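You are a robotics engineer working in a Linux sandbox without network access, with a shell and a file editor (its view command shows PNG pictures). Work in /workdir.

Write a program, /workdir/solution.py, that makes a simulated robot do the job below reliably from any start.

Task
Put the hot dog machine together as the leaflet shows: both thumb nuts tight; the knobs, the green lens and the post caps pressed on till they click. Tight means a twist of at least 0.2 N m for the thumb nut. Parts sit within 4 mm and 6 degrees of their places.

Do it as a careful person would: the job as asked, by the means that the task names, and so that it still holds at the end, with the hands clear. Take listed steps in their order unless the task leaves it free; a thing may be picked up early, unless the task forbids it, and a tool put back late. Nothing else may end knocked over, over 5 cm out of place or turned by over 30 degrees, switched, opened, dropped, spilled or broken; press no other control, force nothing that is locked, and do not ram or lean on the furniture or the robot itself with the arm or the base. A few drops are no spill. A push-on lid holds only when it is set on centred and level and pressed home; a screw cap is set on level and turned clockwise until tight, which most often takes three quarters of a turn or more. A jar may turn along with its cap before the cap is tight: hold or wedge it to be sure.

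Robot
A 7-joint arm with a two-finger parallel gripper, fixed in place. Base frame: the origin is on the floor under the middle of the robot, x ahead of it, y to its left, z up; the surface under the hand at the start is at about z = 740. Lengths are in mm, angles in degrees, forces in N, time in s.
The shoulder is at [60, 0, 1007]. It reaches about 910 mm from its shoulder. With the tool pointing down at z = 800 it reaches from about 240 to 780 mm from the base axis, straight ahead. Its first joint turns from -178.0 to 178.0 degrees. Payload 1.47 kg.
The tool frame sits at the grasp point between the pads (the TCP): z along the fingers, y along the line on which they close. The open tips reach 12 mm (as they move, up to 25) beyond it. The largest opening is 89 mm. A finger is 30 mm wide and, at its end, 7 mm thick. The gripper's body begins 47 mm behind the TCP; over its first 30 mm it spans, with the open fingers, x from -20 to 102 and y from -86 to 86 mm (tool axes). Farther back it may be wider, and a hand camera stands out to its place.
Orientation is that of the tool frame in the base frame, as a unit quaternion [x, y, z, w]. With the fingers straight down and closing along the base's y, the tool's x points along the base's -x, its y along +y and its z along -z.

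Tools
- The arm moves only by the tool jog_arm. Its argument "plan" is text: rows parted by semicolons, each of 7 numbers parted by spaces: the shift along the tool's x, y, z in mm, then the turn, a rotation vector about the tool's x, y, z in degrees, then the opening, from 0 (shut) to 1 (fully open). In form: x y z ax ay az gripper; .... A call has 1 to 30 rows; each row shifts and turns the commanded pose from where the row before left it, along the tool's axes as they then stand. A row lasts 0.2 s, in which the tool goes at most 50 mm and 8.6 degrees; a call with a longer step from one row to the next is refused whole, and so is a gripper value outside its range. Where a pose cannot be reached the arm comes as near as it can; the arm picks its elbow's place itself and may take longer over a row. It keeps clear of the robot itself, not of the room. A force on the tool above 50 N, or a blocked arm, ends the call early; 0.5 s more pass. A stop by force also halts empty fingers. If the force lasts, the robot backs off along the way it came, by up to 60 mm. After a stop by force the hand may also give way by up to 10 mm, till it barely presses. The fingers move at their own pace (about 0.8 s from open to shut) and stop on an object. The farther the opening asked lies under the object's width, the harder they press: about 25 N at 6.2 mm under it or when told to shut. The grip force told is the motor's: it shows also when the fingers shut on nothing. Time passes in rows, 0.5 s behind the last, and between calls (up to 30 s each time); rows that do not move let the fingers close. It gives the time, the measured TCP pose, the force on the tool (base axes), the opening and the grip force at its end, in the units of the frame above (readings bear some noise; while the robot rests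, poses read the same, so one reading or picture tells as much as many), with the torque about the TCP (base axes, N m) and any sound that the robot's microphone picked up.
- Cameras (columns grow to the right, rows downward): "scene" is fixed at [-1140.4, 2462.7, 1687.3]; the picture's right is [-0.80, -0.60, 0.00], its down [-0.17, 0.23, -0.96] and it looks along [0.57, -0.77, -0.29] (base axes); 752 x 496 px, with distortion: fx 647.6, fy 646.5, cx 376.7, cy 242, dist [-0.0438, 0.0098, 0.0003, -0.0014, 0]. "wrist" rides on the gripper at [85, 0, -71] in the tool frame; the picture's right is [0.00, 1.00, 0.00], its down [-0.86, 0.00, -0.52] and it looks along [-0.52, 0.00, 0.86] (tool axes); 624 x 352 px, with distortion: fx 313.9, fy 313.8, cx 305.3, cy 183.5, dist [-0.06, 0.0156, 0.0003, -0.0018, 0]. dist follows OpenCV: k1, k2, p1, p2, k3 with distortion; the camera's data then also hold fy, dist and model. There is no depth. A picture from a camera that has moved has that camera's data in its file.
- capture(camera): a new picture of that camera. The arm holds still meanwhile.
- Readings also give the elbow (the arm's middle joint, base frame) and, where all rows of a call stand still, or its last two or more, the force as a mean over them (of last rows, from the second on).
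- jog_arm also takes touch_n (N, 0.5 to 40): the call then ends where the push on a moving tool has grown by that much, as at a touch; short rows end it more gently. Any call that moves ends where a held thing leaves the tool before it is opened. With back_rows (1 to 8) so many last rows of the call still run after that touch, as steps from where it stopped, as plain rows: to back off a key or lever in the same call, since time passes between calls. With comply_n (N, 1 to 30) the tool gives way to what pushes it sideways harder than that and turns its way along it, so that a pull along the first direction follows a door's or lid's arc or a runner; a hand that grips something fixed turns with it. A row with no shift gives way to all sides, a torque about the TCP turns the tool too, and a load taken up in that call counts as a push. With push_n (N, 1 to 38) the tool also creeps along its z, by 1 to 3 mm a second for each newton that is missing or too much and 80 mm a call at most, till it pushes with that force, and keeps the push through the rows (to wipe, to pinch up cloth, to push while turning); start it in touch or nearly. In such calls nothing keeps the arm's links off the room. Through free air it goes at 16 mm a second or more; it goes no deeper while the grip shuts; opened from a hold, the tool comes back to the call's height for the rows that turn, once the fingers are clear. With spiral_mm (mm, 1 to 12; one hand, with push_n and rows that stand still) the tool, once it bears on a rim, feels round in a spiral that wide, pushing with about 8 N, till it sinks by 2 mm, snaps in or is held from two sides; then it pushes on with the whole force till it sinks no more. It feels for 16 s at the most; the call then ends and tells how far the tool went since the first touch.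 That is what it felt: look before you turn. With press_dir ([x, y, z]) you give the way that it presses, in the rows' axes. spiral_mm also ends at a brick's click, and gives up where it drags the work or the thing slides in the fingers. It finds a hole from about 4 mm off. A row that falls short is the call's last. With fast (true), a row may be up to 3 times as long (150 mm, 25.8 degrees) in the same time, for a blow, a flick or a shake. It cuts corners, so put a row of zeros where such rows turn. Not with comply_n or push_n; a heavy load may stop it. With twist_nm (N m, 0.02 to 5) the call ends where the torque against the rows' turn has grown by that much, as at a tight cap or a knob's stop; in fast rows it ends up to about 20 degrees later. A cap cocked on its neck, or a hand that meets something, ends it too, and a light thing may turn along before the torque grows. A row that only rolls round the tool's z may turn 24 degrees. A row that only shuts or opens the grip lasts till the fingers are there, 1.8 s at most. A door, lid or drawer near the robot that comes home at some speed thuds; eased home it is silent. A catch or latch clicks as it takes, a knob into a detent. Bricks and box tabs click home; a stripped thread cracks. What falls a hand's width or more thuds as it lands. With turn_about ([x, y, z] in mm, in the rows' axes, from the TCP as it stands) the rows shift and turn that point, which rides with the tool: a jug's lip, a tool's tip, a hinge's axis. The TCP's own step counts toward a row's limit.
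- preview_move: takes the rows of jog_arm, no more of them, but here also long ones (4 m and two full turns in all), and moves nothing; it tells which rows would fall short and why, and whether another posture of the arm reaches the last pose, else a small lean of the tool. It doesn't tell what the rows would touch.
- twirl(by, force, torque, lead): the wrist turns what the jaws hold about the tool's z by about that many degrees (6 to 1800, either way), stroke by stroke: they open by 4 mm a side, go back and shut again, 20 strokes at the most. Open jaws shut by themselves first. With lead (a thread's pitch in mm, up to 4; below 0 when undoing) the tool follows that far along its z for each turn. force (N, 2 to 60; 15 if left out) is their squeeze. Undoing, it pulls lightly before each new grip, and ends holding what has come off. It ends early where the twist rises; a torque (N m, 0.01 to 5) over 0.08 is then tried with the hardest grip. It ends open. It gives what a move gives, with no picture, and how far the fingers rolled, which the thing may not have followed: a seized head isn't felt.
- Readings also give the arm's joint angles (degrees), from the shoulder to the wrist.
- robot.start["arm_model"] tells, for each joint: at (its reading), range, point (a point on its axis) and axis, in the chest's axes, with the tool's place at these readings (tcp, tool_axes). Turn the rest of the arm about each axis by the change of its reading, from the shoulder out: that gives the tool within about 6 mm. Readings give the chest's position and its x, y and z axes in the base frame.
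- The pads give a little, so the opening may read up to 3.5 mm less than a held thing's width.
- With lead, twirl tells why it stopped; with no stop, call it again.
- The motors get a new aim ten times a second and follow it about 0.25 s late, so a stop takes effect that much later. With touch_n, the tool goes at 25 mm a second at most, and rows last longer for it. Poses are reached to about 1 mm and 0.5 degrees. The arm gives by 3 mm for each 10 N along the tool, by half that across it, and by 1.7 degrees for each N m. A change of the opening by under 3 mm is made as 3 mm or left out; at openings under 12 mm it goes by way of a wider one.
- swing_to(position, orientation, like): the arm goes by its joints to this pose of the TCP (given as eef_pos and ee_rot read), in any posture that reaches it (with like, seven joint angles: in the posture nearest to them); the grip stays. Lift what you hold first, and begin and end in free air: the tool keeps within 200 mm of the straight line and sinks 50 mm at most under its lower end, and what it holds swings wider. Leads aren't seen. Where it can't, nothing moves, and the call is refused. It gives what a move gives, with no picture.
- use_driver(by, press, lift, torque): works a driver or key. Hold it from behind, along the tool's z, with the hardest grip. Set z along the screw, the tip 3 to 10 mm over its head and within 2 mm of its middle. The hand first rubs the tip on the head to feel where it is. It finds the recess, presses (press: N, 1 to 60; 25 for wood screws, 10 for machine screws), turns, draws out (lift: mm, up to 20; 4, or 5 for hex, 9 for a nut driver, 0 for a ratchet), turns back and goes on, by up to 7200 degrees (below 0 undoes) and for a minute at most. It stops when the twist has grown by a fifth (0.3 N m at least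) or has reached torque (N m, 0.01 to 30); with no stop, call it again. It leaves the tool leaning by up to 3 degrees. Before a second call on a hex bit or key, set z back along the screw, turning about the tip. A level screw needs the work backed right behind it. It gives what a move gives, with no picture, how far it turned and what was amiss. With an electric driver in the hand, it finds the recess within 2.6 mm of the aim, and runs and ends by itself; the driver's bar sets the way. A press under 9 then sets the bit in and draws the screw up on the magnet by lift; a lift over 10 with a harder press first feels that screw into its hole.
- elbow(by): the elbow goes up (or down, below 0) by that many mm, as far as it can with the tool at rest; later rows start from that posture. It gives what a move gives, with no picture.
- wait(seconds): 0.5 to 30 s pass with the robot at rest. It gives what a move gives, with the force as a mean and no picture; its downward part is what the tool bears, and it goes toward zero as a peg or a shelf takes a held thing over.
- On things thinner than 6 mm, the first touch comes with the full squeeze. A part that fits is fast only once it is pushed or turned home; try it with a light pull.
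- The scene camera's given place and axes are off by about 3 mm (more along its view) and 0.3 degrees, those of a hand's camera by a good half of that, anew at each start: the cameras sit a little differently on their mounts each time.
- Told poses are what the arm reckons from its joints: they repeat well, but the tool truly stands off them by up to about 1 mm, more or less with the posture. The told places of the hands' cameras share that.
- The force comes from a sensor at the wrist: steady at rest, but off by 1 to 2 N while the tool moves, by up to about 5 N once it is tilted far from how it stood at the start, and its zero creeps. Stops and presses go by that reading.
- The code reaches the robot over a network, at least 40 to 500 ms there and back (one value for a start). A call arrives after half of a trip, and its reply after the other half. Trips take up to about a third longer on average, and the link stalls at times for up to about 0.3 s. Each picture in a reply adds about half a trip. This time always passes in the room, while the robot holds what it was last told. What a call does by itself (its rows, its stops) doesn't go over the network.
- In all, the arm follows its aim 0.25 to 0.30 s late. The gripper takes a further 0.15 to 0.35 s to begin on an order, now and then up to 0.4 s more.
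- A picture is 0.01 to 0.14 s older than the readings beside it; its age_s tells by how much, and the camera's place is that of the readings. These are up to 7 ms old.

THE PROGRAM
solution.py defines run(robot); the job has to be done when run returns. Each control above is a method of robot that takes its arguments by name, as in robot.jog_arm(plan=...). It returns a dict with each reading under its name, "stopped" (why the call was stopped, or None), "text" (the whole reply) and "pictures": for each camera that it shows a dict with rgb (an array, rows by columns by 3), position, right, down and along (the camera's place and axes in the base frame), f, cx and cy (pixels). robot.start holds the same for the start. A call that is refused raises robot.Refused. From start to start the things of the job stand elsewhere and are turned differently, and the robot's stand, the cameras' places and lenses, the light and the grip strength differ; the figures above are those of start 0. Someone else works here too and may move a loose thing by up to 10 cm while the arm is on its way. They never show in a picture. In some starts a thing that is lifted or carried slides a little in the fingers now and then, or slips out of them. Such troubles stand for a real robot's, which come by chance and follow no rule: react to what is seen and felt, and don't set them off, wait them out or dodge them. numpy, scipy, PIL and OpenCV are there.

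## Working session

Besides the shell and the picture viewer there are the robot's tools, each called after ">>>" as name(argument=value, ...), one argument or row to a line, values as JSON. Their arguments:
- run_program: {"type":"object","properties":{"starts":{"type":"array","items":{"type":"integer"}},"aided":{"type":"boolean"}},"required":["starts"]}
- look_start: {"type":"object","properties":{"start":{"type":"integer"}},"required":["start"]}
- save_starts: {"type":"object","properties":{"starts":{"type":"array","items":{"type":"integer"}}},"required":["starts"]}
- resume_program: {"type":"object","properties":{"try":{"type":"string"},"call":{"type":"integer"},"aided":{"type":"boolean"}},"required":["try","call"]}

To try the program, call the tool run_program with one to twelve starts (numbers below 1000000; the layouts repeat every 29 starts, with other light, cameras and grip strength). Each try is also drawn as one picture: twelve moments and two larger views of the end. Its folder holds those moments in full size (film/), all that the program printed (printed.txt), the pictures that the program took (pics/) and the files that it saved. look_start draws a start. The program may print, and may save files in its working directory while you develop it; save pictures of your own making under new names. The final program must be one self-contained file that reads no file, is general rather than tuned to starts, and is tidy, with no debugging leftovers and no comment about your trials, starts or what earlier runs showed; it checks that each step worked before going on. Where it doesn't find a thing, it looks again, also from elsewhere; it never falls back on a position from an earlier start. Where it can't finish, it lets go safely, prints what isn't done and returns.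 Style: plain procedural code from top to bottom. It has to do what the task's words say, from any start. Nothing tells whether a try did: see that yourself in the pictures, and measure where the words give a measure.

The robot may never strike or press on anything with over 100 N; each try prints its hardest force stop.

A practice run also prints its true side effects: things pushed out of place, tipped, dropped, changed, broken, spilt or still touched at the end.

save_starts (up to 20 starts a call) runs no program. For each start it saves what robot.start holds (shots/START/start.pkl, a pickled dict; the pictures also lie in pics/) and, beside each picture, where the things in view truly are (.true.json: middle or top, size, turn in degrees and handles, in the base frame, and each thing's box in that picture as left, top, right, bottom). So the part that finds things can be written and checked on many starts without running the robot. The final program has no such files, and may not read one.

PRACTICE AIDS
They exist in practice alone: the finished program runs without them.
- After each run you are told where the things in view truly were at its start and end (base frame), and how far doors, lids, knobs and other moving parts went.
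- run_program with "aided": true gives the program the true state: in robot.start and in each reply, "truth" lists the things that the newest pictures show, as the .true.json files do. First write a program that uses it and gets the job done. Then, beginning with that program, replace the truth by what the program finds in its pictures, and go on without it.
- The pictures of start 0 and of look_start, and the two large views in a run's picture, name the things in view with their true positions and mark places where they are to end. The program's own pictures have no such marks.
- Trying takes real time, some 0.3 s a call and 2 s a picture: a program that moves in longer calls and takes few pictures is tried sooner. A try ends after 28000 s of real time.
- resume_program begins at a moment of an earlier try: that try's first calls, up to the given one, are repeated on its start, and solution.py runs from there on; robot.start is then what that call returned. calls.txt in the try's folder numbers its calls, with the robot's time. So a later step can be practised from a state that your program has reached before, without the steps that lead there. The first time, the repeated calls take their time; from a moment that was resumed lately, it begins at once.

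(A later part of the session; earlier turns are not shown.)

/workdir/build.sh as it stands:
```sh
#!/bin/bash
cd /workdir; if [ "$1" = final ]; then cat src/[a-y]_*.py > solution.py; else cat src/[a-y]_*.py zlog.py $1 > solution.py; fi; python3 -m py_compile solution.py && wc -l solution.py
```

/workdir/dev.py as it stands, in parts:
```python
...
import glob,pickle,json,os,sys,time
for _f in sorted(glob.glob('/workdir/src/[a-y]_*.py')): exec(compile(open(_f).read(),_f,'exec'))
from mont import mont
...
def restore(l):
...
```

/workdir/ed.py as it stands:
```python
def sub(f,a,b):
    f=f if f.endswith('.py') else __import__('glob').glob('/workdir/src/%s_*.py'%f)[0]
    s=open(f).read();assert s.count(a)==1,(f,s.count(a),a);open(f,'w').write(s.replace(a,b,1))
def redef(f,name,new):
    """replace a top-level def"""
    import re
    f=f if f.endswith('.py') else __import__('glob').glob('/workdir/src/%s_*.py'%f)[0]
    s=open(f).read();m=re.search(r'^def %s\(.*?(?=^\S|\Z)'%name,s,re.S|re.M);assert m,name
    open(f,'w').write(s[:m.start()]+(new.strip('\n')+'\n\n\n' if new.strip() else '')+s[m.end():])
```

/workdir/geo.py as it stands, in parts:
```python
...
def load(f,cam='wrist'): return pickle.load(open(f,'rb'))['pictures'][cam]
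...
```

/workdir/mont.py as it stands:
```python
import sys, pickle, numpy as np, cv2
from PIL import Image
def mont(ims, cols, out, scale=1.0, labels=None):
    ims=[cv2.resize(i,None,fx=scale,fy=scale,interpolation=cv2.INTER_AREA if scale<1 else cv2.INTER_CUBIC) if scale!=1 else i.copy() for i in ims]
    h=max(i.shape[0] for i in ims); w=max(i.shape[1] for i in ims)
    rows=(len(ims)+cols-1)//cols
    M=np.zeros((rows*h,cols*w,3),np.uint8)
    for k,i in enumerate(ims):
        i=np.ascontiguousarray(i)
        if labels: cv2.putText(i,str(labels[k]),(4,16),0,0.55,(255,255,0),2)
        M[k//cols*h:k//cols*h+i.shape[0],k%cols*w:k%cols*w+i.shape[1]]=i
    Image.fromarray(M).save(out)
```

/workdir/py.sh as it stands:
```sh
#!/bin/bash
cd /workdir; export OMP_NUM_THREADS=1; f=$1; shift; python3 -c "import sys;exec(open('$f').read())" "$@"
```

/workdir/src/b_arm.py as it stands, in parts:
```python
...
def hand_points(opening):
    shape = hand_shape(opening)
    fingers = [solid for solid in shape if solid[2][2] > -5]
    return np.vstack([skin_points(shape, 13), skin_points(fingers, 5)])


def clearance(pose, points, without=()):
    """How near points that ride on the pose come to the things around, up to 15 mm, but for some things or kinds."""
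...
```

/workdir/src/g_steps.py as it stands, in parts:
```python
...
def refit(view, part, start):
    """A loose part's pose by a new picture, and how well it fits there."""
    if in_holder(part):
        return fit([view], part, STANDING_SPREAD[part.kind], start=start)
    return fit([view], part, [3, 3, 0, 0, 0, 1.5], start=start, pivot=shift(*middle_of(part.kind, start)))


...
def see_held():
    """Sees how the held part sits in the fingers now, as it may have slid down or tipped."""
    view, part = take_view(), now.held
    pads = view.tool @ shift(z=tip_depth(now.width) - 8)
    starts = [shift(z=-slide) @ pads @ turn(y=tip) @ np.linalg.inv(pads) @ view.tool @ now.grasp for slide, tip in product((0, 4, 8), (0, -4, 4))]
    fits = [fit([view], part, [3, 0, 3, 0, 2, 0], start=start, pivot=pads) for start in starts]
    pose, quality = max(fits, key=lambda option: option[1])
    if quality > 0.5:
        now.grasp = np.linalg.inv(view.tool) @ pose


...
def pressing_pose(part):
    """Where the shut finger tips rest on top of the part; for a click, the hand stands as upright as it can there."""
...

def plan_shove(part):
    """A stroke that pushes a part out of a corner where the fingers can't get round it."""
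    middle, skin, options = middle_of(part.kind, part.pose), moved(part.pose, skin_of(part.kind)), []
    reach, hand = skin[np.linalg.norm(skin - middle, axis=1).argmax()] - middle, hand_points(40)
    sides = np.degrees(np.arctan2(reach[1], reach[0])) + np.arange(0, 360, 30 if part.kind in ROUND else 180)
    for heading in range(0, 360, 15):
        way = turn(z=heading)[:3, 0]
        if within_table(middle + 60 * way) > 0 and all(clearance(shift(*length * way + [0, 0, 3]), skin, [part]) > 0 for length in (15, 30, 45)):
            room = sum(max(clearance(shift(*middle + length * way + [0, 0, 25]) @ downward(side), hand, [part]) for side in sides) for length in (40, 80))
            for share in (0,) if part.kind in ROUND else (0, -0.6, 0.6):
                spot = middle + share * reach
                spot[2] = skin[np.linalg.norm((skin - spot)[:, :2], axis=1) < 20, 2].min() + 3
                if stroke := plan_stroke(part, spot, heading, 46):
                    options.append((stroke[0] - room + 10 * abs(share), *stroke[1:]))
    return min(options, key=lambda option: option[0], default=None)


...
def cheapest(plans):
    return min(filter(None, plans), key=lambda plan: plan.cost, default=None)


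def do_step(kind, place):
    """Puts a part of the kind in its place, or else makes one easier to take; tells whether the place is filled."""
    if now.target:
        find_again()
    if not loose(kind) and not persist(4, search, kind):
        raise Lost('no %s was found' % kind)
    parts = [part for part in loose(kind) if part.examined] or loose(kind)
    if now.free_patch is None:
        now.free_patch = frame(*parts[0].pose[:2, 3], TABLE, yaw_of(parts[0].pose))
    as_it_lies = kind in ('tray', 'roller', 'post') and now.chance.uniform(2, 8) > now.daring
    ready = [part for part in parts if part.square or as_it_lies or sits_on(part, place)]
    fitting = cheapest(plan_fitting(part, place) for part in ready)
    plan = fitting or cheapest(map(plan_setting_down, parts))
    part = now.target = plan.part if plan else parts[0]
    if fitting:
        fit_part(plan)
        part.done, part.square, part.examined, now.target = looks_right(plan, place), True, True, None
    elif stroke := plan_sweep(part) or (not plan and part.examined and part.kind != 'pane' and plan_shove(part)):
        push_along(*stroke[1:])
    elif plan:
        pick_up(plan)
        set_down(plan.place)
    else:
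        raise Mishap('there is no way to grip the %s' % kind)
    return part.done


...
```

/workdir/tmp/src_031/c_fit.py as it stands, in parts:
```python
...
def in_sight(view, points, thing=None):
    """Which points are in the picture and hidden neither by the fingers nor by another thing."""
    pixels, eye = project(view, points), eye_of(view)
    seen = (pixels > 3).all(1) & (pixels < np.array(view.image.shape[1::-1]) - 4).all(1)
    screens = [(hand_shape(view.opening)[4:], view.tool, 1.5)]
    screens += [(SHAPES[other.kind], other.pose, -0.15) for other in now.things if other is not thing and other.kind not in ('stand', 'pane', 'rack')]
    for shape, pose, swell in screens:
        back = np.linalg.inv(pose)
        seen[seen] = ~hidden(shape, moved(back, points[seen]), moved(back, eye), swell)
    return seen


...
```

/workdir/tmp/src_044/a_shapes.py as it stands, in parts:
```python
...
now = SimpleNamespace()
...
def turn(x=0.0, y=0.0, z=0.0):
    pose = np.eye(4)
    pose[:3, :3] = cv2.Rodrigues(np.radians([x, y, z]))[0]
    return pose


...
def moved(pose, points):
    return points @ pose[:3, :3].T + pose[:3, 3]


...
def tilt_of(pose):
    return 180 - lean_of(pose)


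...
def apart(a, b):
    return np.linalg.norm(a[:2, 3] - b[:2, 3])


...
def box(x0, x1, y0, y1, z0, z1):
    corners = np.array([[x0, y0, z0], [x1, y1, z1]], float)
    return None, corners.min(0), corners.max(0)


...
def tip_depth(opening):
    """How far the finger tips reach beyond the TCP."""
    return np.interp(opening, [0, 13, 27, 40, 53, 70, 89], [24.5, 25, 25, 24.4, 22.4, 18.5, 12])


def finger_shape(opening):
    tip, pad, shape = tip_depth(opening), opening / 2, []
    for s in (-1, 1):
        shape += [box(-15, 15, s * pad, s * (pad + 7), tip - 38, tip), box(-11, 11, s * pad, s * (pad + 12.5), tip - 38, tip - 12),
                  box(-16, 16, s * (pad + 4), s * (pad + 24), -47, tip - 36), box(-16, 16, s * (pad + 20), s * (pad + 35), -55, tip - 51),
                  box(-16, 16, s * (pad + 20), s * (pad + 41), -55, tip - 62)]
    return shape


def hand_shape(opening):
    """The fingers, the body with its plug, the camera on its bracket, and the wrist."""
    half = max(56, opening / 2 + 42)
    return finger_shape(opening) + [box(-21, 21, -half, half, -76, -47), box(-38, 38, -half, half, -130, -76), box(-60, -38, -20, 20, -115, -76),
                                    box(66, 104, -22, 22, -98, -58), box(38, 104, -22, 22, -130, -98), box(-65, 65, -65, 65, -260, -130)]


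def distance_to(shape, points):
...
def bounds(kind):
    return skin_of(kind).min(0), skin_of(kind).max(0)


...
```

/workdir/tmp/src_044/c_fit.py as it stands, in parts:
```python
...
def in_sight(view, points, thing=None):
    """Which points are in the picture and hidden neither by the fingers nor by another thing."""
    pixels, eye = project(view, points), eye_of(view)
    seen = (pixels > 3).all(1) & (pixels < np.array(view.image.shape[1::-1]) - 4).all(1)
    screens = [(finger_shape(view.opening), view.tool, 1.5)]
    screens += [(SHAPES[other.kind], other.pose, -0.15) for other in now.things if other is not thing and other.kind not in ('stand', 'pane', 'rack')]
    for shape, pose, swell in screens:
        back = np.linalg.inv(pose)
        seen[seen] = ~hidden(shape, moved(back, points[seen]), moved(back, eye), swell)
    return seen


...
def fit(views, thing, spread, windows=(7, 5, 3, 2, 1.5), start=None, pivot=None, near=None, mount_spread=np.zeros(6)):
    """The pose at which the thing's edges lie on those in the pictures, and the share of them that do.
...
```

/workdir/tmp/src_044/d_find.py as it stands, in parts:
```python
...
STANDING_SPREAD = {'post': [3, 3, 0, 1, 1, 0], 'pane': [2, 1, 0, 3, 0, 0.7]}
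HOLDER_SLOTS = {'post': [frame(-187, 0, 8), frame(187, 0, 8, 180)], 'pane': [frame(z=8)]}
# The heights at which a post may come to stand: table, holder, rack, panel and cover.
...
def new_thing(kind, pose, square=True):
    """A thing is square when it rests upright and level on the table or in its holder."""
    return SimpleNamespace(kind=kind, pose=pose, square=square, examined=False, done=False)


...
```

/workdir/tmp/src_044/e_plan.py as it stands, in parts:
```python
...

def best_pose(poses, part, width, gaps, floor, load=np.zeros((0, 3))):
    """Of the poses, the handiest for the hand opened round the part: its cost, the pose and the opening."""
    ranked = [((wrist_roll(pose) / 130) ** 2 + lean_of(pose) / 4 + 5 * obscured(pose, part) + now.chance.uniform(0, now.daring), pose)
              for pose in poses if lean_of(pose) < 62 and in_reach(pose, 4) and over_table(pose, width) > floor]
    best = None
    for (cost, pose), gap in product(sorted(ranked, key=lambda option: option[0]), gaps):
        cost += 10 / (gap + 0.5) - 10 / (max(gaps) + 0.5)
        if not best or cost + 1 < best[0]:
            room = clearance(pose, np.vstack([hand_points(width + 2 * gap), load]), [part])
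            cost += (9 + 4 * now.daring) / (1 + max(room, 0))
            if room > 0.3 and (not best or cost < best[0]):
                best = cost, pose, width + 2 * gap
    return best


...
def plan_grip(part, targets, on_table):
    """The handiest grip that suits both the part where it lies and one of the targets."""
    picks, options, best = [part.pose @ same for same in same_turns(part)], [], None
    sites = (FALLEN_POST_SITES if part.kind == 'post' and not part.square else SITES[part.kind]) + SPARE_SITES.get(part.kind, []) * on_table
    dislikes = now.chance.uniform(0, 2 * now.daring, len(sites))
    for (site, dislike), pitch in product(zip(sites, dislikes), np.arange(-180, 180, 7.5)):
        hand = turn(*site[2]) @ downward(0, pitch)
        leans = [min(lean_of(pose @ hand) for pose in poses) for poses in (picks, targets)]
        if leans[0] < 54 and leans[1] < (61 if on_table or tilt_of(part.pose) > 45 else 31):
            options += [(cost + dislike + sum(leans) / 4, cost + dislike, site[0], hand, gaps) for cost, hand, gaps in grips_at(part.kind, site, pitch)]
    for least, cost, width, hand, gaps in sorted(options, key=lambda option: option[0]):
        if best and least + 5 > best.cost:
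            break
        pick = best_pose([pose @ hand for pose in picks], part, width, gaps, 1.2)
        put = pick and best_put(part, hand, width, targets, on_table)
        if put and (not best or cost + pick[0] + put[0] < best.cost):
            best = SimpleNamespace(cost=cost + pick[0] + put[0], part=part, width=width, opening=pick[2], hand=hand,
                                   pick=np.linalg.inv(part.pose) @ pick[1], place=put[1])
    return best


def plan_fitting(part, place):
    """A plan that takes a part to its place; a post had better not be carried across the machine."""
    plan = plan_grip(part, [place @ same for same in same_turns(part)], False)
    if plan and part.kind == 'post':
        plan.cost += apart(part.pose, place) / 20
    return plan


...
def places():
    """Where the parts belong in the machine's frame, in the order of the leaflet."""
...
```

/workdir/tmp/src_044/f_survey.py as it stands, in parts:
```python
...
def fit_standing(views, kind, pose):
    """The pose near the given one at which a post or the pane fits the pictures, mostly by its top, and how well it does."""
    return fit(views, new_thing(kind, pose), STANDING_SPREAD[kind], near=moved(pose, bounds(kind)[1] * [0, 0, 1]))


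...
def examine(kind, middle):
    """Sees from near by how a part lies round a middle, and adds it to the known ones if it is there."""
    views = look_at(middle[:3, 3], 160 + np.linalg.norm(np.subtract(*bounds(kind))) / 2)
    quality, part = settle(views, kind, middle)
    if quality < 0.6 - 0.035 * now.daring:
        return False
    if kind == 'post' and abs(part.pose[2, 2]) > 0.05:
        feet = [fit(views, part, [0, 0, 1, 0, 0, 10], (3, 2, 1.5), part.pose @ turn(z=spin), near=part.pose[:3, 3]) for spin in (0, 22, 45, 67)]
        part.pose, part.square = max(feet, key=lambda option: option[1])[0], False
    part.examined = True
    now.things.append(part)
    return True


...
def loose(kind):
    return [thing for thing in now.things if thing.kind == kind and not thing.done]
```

```bash
cd /workdir; cp -r src tmp/src_052; cat > tmp/p1.py <<'E'
from ed import *
redef('a','finger_shape','''def finger_shape(opening):
    tip, pad, shape = tip_depth(opening), opening / 2, []
    for s in (-1, 1):
        shape += [box(-15, 15, s * pad, s * (pad + 7), tip - 38, tip), box(-11, 11, s * pad, s * (pad + 13.5), tip - 38, tip - 12),
                  box(-16, 16, s * (pad + 4), s * (pad + 24), -47, tip - 36), box(-16, 16, s * (pad + 20), s * (pad + 35), -55, tip - 51)]
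    return shape
''')
redef('a','hand_shape','''def hand_shape(opening):
    """The fingers and their knuckles, the body with its plug, the camera on its bracket, and the wrist."""
    wide = np.interp(opening, [0, 14, 28, 45, 89], [52, 60, 66, 72, 87])
    knuckles = [box(-16, 16, s * (opening / 2 + 20), s * wide, -96, tip_depth(opening) - 58) for s in (-1, 1)]
    return finger_shape(opening) + knuckles + [box(-24, 27, -52, 52, -76, -47), box(-38, 38, -54, 54, -130, -76), box(-60, -38, -20, 20, -115, -76),
                                               box(66, 106, -22, 22, -98, -58), box(38, 106, -22, 22, -130, -98), box(-65, 65, -65, 65, -260, -130)]
''')
s=open('src/c_fit.py').read().rstrip('\n')+'''


def best_fit(views, thing, spread, starts, **options):
    """The best of the fits from several starting poses."""
    return max((fit(views, thing, spread, start=start, **options) for start in starts), key=lambda option: option[1])


'''
open('src/c_fit.py','w').write(s)
sub('d','''HOLDER_SLOTS =''','''# The leans that a fit starts from, since one edge of the pane's top is easily taken for the other.
LEANS = {'post': [turn()], 'pane': [turn(x=lean) for lean in (0, -2, 2)]}
HOLDER_SLOTS =''')
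sub('f','''    return fit(views, new_thing(kind, pose), STANDING_SPREAD[kind], near=moved(pose, bounds(kind)[1] * [0, 0, 1]))
''','''    top = moved(pose, bounds(kind)[1] * [0, 0, 1])
    return best_fit(views, new_thing(kind, pose), STANDING_SPREAD[kind], [pose @ lean for lean in LEANS[kind]], near=top)
''')
sub('f','''        feet = [fit(views, part, [0, 0, 1, 0, 0, 10], (3, 2, 1.5), part.pose @ turn(z=spin), near=part.pose[:3, 3]) for spin in (0, 22, 45, 67)]
        part.pose, part.square = max(feet, key=lambda option: option[1])[0], False
''','''        spins = [part.pose @ turn(z=spin) for spin in (0, 22, 45, 67)]
        part.pose, _ = best_fit(views, part, [0, 0, 1, 0, 0, 10], spins, windows=(3, 2, 1.5), near=part.pose[:3, 3])
        part.square = False
''')
sub('g','''        return fit([view], part, STANDING_SPREAD[part.kind], start=start)
''','''        return best_fit([view], part, STANDING_SPREAD[part.kind], [start @ lean for lean in LEANS[part.kind]])
''')
sub('g','''    fits = [fit([view], part, [3, 0, 3, 0, 2, 0], start=start, pivot=pads) for start in starts]
    pose, quality = max(fits, key=lambda option: option[1])
''','''    pose, quality = best_fit([view], part, [3, 0, 3, 0, 2, 0], starts, pivot=pads)
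''')
sub('f','''    if quality > 0.5:
        thing.examined = True''','''    if quality > 0.55 - 0.04 * now.daring:
        thing.examined = True''')
E
./py.sh tmp/p1.py; ./py.sh tmp/r273.py; ./py.sh tmp/r274.py | grep -v "^[6789]..  *tool"; cat > tmp/panes.py <<'E'
from dev import *
for f in sorted(glob.glob('runs/04[24]_*/log.pkl')):
    L=pickle.load(open(f,'rb'));out=[]
    for l in L:
        if l['tag'].endswith(' pane') and ('pick_up' in l['tag'] or 'look_above' in l['tag']):
            v=restore(l);P=[t for t in now.things if t.kind=='pane']
            if not P or apart(v.tool,P[0].pose)>60: continue
            P=P[0];p0,q0=fit([v],P,STANDING_SPREAD['pane']);p,q=refit(v,P,P.pose)
            out.append('q %.2f->%.2f lean %.1f->%.1f'%(q0,q,tilt_of(p0),tilt_of(p)))
    print(f[9:17],' | '.join(out))
E
./py.sh tmp/panes.py
```

```text
[0, 3, 6, 10, 12, 15, 18, 21, 23, 26, 28, 31, 36, 40, 44, 48, 52, 56, 60, 64, 69, 87, 89, 94]
0.6924232184425921 [-1.8  -0.35  2.59 -0.27  0.41 -0.37]
holder [625.8  -46.98 740.  ] 92.42808273471746 0.4867207672445592
pane survey [ 0.23 -0.18  0.    0.4   0.    0.1 ] 0.5558982266769468
confirm [ 0.25 -0.63 -0.02  1.98 -0.    0.14] 0.95
(611, 613, 615) [-0.13 -0.25 -0.01  2.42 -0.    0.1 ] 0.8262043860962159 [np.float64(0.92), np.float64(0.93), np.float64(0.89)]
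(652, 654, 656) [-0.05 -0.45 -0.02  2.36 -0.    0.12] 0.7677124387208387 [np.float64(0.89), np.float64(0.91), np.float64(0.87)]
(676, 678, 680) [-0.07 -0.49 -0.02  2.3  -0.    0.11] 0.8730992575974128 [np.float64(0.98), np.float64(0.91), np.float64(0.87)]
machine slot 0.2868553168777028
0.8559976024574811 [-1.07  0.3  -1.68  0.11  0.1   0.06] [450.43 105.52 740.  ] -85.57085158221871
0.0023744235321722152 [ 436.66 -123.02  749.  ] [[226.8  -31.37   9.  ]
 [219.6  118.45   9.  ]] False
579 tool in machine [224.29   6.71  50.92] lean 30 y-axis [ 1.    0.05 -0.  ] [[np.float64(-3.3), np.float64(-3.3), np.float64(-2.2), np.float64(9.1)], [np.float64(-4.4), np.float64(-4.3), np.float64(-2.2), np.float64(8.6)], [np.float64(-7.8), np.float64(-7.7), np.float64(-2.3), np.float64(7.8)]]
0 None
0 None
2 None
2 None
5 None
5 None
shove (np.float64(-18.486612683191872), array([497.7 , -90.48, 771.72]), array([ 23.  , -39.84,   0.  ]))
start204 q 0.58->0.95 lean 0.0->2.4 | q 0.95->0.95 lean 0.1->0.1
start205 q 0.52->0.93 lean 0.2->2.0 | q 0.40->0.91 lean 0.2->2.1
start209 q 1.00->1.00 lean 2.6->2.6 | q 0.96->0.96 lean 2.6->2.6
start212 q 0.48->0.94 lean 0.8->2.4 | q 0.51->0.83 lean 1.2->2.4
start213 q 0.98->0.98 lean 1.8->1.8 | q 0.80->0.81 lean 2.5->4.6
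start214 q 1.00->1.00 lean 2.6->2.6 | q 0.95->0.95 lean 2.6->2.6
start217 q 0.71->0.96 lean 0.3->2.6 | q 0.90->0.90 lean 0.4->2.5
start218 q 0.93->0.93 lean 2.5->2.5 | q 0.89->0.89 lean 2.6->2.6
start219 q 0.39->0.95 lean 0.2->3.1 | q 0.44->0.96 lean 0.1->3.1
start220 q 0.80->0.98 lean 0.9->2.6 | q 0.52->0.91 lean 0.9->2.7
start221 q 1.00->1.00 lean 2.4->2.4 | q 0.91->0.91 lean 2.4->2.4
start224 q 0.71->0.99 lean 0.3->2.5 | q 0.80->0.89 lean 0.7->2.5
start225 q 1.00->1.00 lean 2.6->2.6 | q 0.93->0.93 lean 2.7->2.7
start226 q 0.93->0.93 lean 2.9->2.9 | q 0.89->0.89 lean 3.1->3.1
start227 q 1.00->1.00 lean 2.8->2.8 | q 0.94->0.94 lean 2.6->2.6
start228 q 1.00->1.00 lean 2.6->2.6 | q 0.92->0.92 lean 2.7->2.7
start229 q 0.52->0.96 lean 0.2->2.4 | q 0.90->0.90 lean 0.4->0.4
start230 q 0.98->0.98 lean 2.3->2.3 | q 0.94->0.94 lean 2.6->2.6
start231 q 1.00->1.00 lean 2.4->2.4 | q 0.92->0.92 lean 2.6->2.6
start232 q 0.56->0.93 lean 0.3->2.5 | q 0.86->0.97 lean 0.6->2.6
start235 q 0.98->0.98 lean 2.5->2.5 | q 0.89->0.89 lean 2.6->2.6
start236 q 0.50->0.92 lean 0.4->2.6 | q 0.47->0.95 lean 0.6->2.6
start237 q 0.60->0.97 lean 0.6->2.5 | q 0.40->0.96 lean 1.2->2.6
start239 q 0.82->0.95 lean 0.7->2.6 | q 0.81->0.81 lean 0.4->0.4
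```

```bash
cd /workdir; cat > tmp/p1.py <<'E'
from ed import *
sub('d',"for lean in (0, -2, 2)]","for lean in (0, -2.5, 2.5)]")
sub('e','''def best_pose(poses, part, width, gaps, floor, load=np.zeros((0, 3))):''','''def best_pose(poses, part, width, gaps, floor, load=np.zeros((0, 3)), least_room=0.3):''')
sub('e','''if room > 0.3 and (not best''','''if room > least_room and (not best''')
sub('e','''    dislikes = now.chance.uniform(0, 2 * now.daring, len(sites))
''','''    dislikes = now.chance.uniform(0, 2 * now.daring, len(sites))
    # After several mishaps a tight grip is often passed over, so that the part gets pushed into the open instead.
    least_room = max(0.3, now.daring - 3) * 3 ** now.chance.integers(2 if now.daring > 3 and on_table else 1)
''')
E
cat > tmp/allplan.py <<'E'
from dev import *
k=int(sys.argv[1])
for f in sorted(glob.glob('runs/04[24]_*/log.pkl'))[k::2]:
    L=pickle.load(open(f,'rb'))
    l=next(l for l in L if 'look_above' in l['tag']);restore(l);now.daring=0;now.free_patch=l['patch'];out=[]
    now.reply={'opening':50}
    for kind,pl in places():
        place=now.machine.pose@pl
        plan=cheapest(plan_fitting(p,place) for p in loose(kind))
        if not plan:
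            out.append('%s:NONE(%d,%s)'%(kind,len(loose(kind)),bool(cheapest(map(plan_setting_down,loose(kind))))))
            if loose(kind): p=loose(kind)[0];p.pose=place;p.done=True
            continue
        p=plan.part;room=clearance(p.pose@plan.pick,hand_points(plan.opening),[p]);p.pose=plan.place;p.done=True
        now.aim=plan.place@plan.hand;pr=pressing_pose(p);r2=clearance(pr,hand_points(0),[p]);r3=clearance(now.aim,hand_points(plan.width+3),[p])
        if plan.cost>30 or min(room,r2,r3)<1: out.append('%s:%.0f/%.1f/%.1f/%.1f'%(kind,plan.cost,room,r3,r2))
    print(f[9:17],' '.join(out),flush=True)
E
(./py.sh tmp/allplan.py 0 > tmp/ap0.txt 2>&1 & ./py.sh tmp/allplan.py 1 > tmp/ap1.txt 2>&1; wait); cat tmp/ap0.txt tmp/ap1.txt
```

```text
start204 cover:13/3.1/-1.7/5.5 cover:13/15.0/-1.7/5.5
start209 cover:13/15.0/-1.7/5.5 cover:12/15.0/-1.7/5.5
start213 cover:12/9.2/-1.7/5.5 cover:12/15.0/-1.7/5.5 nut:NONE(1,True)
start217 cover:13/15.0/-1.7/5.5 cover:12/15.0/-1.7/5.5
start219 cover:13/15.0/-1.7/5.5 cover:12/15.0/-1.7/5.5 nut:32/15.0/1.7/1.0
start221 cover:13/15.0/-1.7/5.5 cover:12/15.0/-1.7/5.5 lens:30/3.8/1.3/5.4
start225 cover:13/15.0/-1.7/5.5 cover:16/15.0/-3.3/5.3
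start227 strip:33/15.0/-0.3/4.5 strip:NONE(1,True) cover:12/15.0/-1.7/5.5 cover:12/15.0/-1.7/5.5 lens:30/15.0/1.3/5.7
start229 cover:13/15.0/-1.7/5.5 cover:16/15.0/-3.3/5.3 nut:20/0.8/3.9/1.8
start231 strip:28/15.0/0.0/4.5 cover:11/15.0/-1.7/5.5 cover:12/15.0/-1.7/5.5
start235 cover:13/14.3/-1.7/5.5 cover:12/15.0/-1.7/5.5 knob:NONE(1,True)
start237 strip:20/15.0/-0.3/-0.5 strip:28/15.0/0.0/4.5 cover:12/15.0/-1.7/5.5 cover:14/15.0/-1.7/5.5
start205 cover:11/15.0/-1.7/5.5 cover:12/15.0/-1.7/5.5 cap:30/15.0/5.0/7.6
start212 cover:13/9.0/-1.7/5.5 cover:11/15.0/-1.7/5.5 knob:36/15.0/5.4/8.5
start214 cover:13/15.0/-1.7/5.5 cover:12/15.0/-1.7/5.5
start218 cover:12/15.0/-1.7/5.5 cover:12/15.0/-1.7/5.5
start220 strip:27/15.0/-0.7/1.3 cover:12/15.0/-1.7/5.5 cover:12/15.0/-1.7/5.5 knob:17/1.0/4.7/8.5
start224 cover:12/15.0/-1.7/5.5 cover:19/15.0/-2.9/5.3
start226 strip:33/15.0/0.1/5.3 strip:NONE(1,True) cover:12/15.0/-1.7/5.5 cover:11/15.0/-1.7/5.5
start228 cover:11/15.0/-1.7/5.5 cover:12/15.0/-1.7/5.5
start230 strip:23/15.0/0.4/1.3 cover:12/15.0/-1.7/5.5 cover:11/15.0/-1.7/5.5
start232 strip:NONE(1,True) cover:14/3.4/-1.7/5.5 cover:12/14.6/-1.7/5.5
start236 cover:13/15.0/-1.7/5.5 cover:12/15.0/-1.7/5.5 nut:39/15.0/1.3/0.8
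start239 cover:12/13.1/-1.7/5.5 cover:28/15.0/-3.3/-6.2 cap:NONE(1,True)
```

```bash
cd /workdir; sed -i "s#glob.glob('/workdir/src/\[a-y\]_\*.py')#glob.glob(os.environ.get('SRC','/workdir/src')+'/[a-y]_*.py')#" dev.py; grep -n "SRC" dev.py | cut -c1-120; export SRC=/workdir/tmp/src_052; (./py.sh tmp/allplan.py 0 > tmp/ap0o.txt 2>&1 & ./py.sh tmp/allplan.py 1 > tmp/ap1o.txt 2>&1; wait); diff <(cat tmp/ap0o.txt tmp/ap1o.txt) <(cat tmp/ap0.txt tmp/ap1.txt)
```

```text
3:for _f in sorted(glob.glob(os.environ.get('SRC','/workdir/src')+'/[a-y]_*.py')): exec(compile(open(_f).read(),_f,'exec
3c3
< start213 cover:12/10.2/-1.7/5.5 cover:12/15.0/-1.7/5.5 nut:NONE(1,True)
---
> start213 cover:12/9.2/-1.7/5.5 cover:12/15.0/-1.7/5.5 nut:NONE(1,True)
8c8
< start227 strip:33/15.0/-0.3/4.8 strip:NONE(1,True) cover:12/15.0/-1.7/5.5 cover:12/15.0/-1.7/5.5 lens:30/15.0/1.3/5.7
---
> start227 strip:33/15.0/-0.3/4.5 strip:NONE(1,True) cover:12/15.0/-1.7/5.5 cover:12/15.0/-1.7/5.5 lens:30/15.0/1.3/5.7
10,12c10,12
< start231 strip:28/15.0/0.0/4.8 cover:11/15.0/-1.7/5.5 cover:12/15.0/-1.7/5.5
< start235 cover:13/15.0/-1.7/5.5 cover:12/15.0/-1.7/5.5 knob:NONE(1,True)
< start237 strip:20/15.0/-0.3/0.3 strip:28/15.0/0.0/4.8 cover:12/15.0/-1.7/5.5 cover:14/15.0/-1.7/5.5
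---
> start231 strip:28/15.0/0.0/4.5 cover:11/15.0/-1.7/5.5 cover:12/15.0/-1.7/5.5
> start235 cover:13/14.3/-1.7/5.5 cover:12/15.0/-1.7/5.5 knob:NONE(1,True)
> start237 strip:20/15.0/-0.3/-0.5 strip:28/15.0/0.0/4.5 cover:12/15.0/-1.7/5.5 cover:14/15.0/-1.7/5.5
17c17
< start220 strip:27/15.0/-0.7/1.8 cover:12/15.0/-1.7/5.5 cover:12/15.0/-1.7/5.5 knob:17/1.0/4.7/8.5
---
> start220 strip:27/15.0/-0.7/1.3 cover:12/15.0/-1.7/5.5 cover:12/15.0/-1.7/5.5 knob:17/1.0/4.7/8.5
21,22c21,22
< start230 strip:23/15.0/0.4/1.8 cover:12/15.0/-1.7/5.5 cover:11/15.0/-1.7/5.5
< start232 strip:NONE(1,True) cover:14/3.9/-1.7/5.5 cover:12/14.6/-1.7/5.5
---
> start230 strip:23/15.0/0.4/1.3 cover:12/15.0/-1.7/5.5 cover:11/15.0/-1.7/5.5
> start232 strip:NONE(1,True) cover:14/3.4/-1.7/5.5 cover:12/14.6/-1.7/5.5
24c24
< start239 cover:12/13.9/-1.7/5.5 cover:28/15.0/-3.3/-5.0 cap:NONE(1,True)
---
> start239 cover:12/13.1/-1.7/5.5 cover:28/15.0/-3.3/-6.2 cap:NONE(1,True)
```

```bash
cd /workdir; cat > tmp/p1.py <<'E'
from ed import *
sub('d',"for lean in (0, -2, 2)]","for lean in (0, -2.5, 2.5)]")
sub('g','''(not plan and part.examined and part.kind != 'pane' and plan_shove(part))''','''(cornered(part, plan) and plan_shove(part))''')
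sub('g','''def plan_shove(part):''','''def cornered(part, plan):
    """Whether the fingers can't get round a part that was seen from near by; after several mishaps, a tight way counts as none."""
    room = clearance(part.pose @ plan.pick, hand_points(plan.opening), [part]) if plan else -1
    return part.examined and part.kind != 'pane' and room < now.chance.uniform(0, 3) * max(now.daring - 2, 0)


def plan_shove(part):''')
E
./py.sh tmp/p1.py; grep -n "least_room" src/*; ./build.sh
```

```text
1776 solution.py
```

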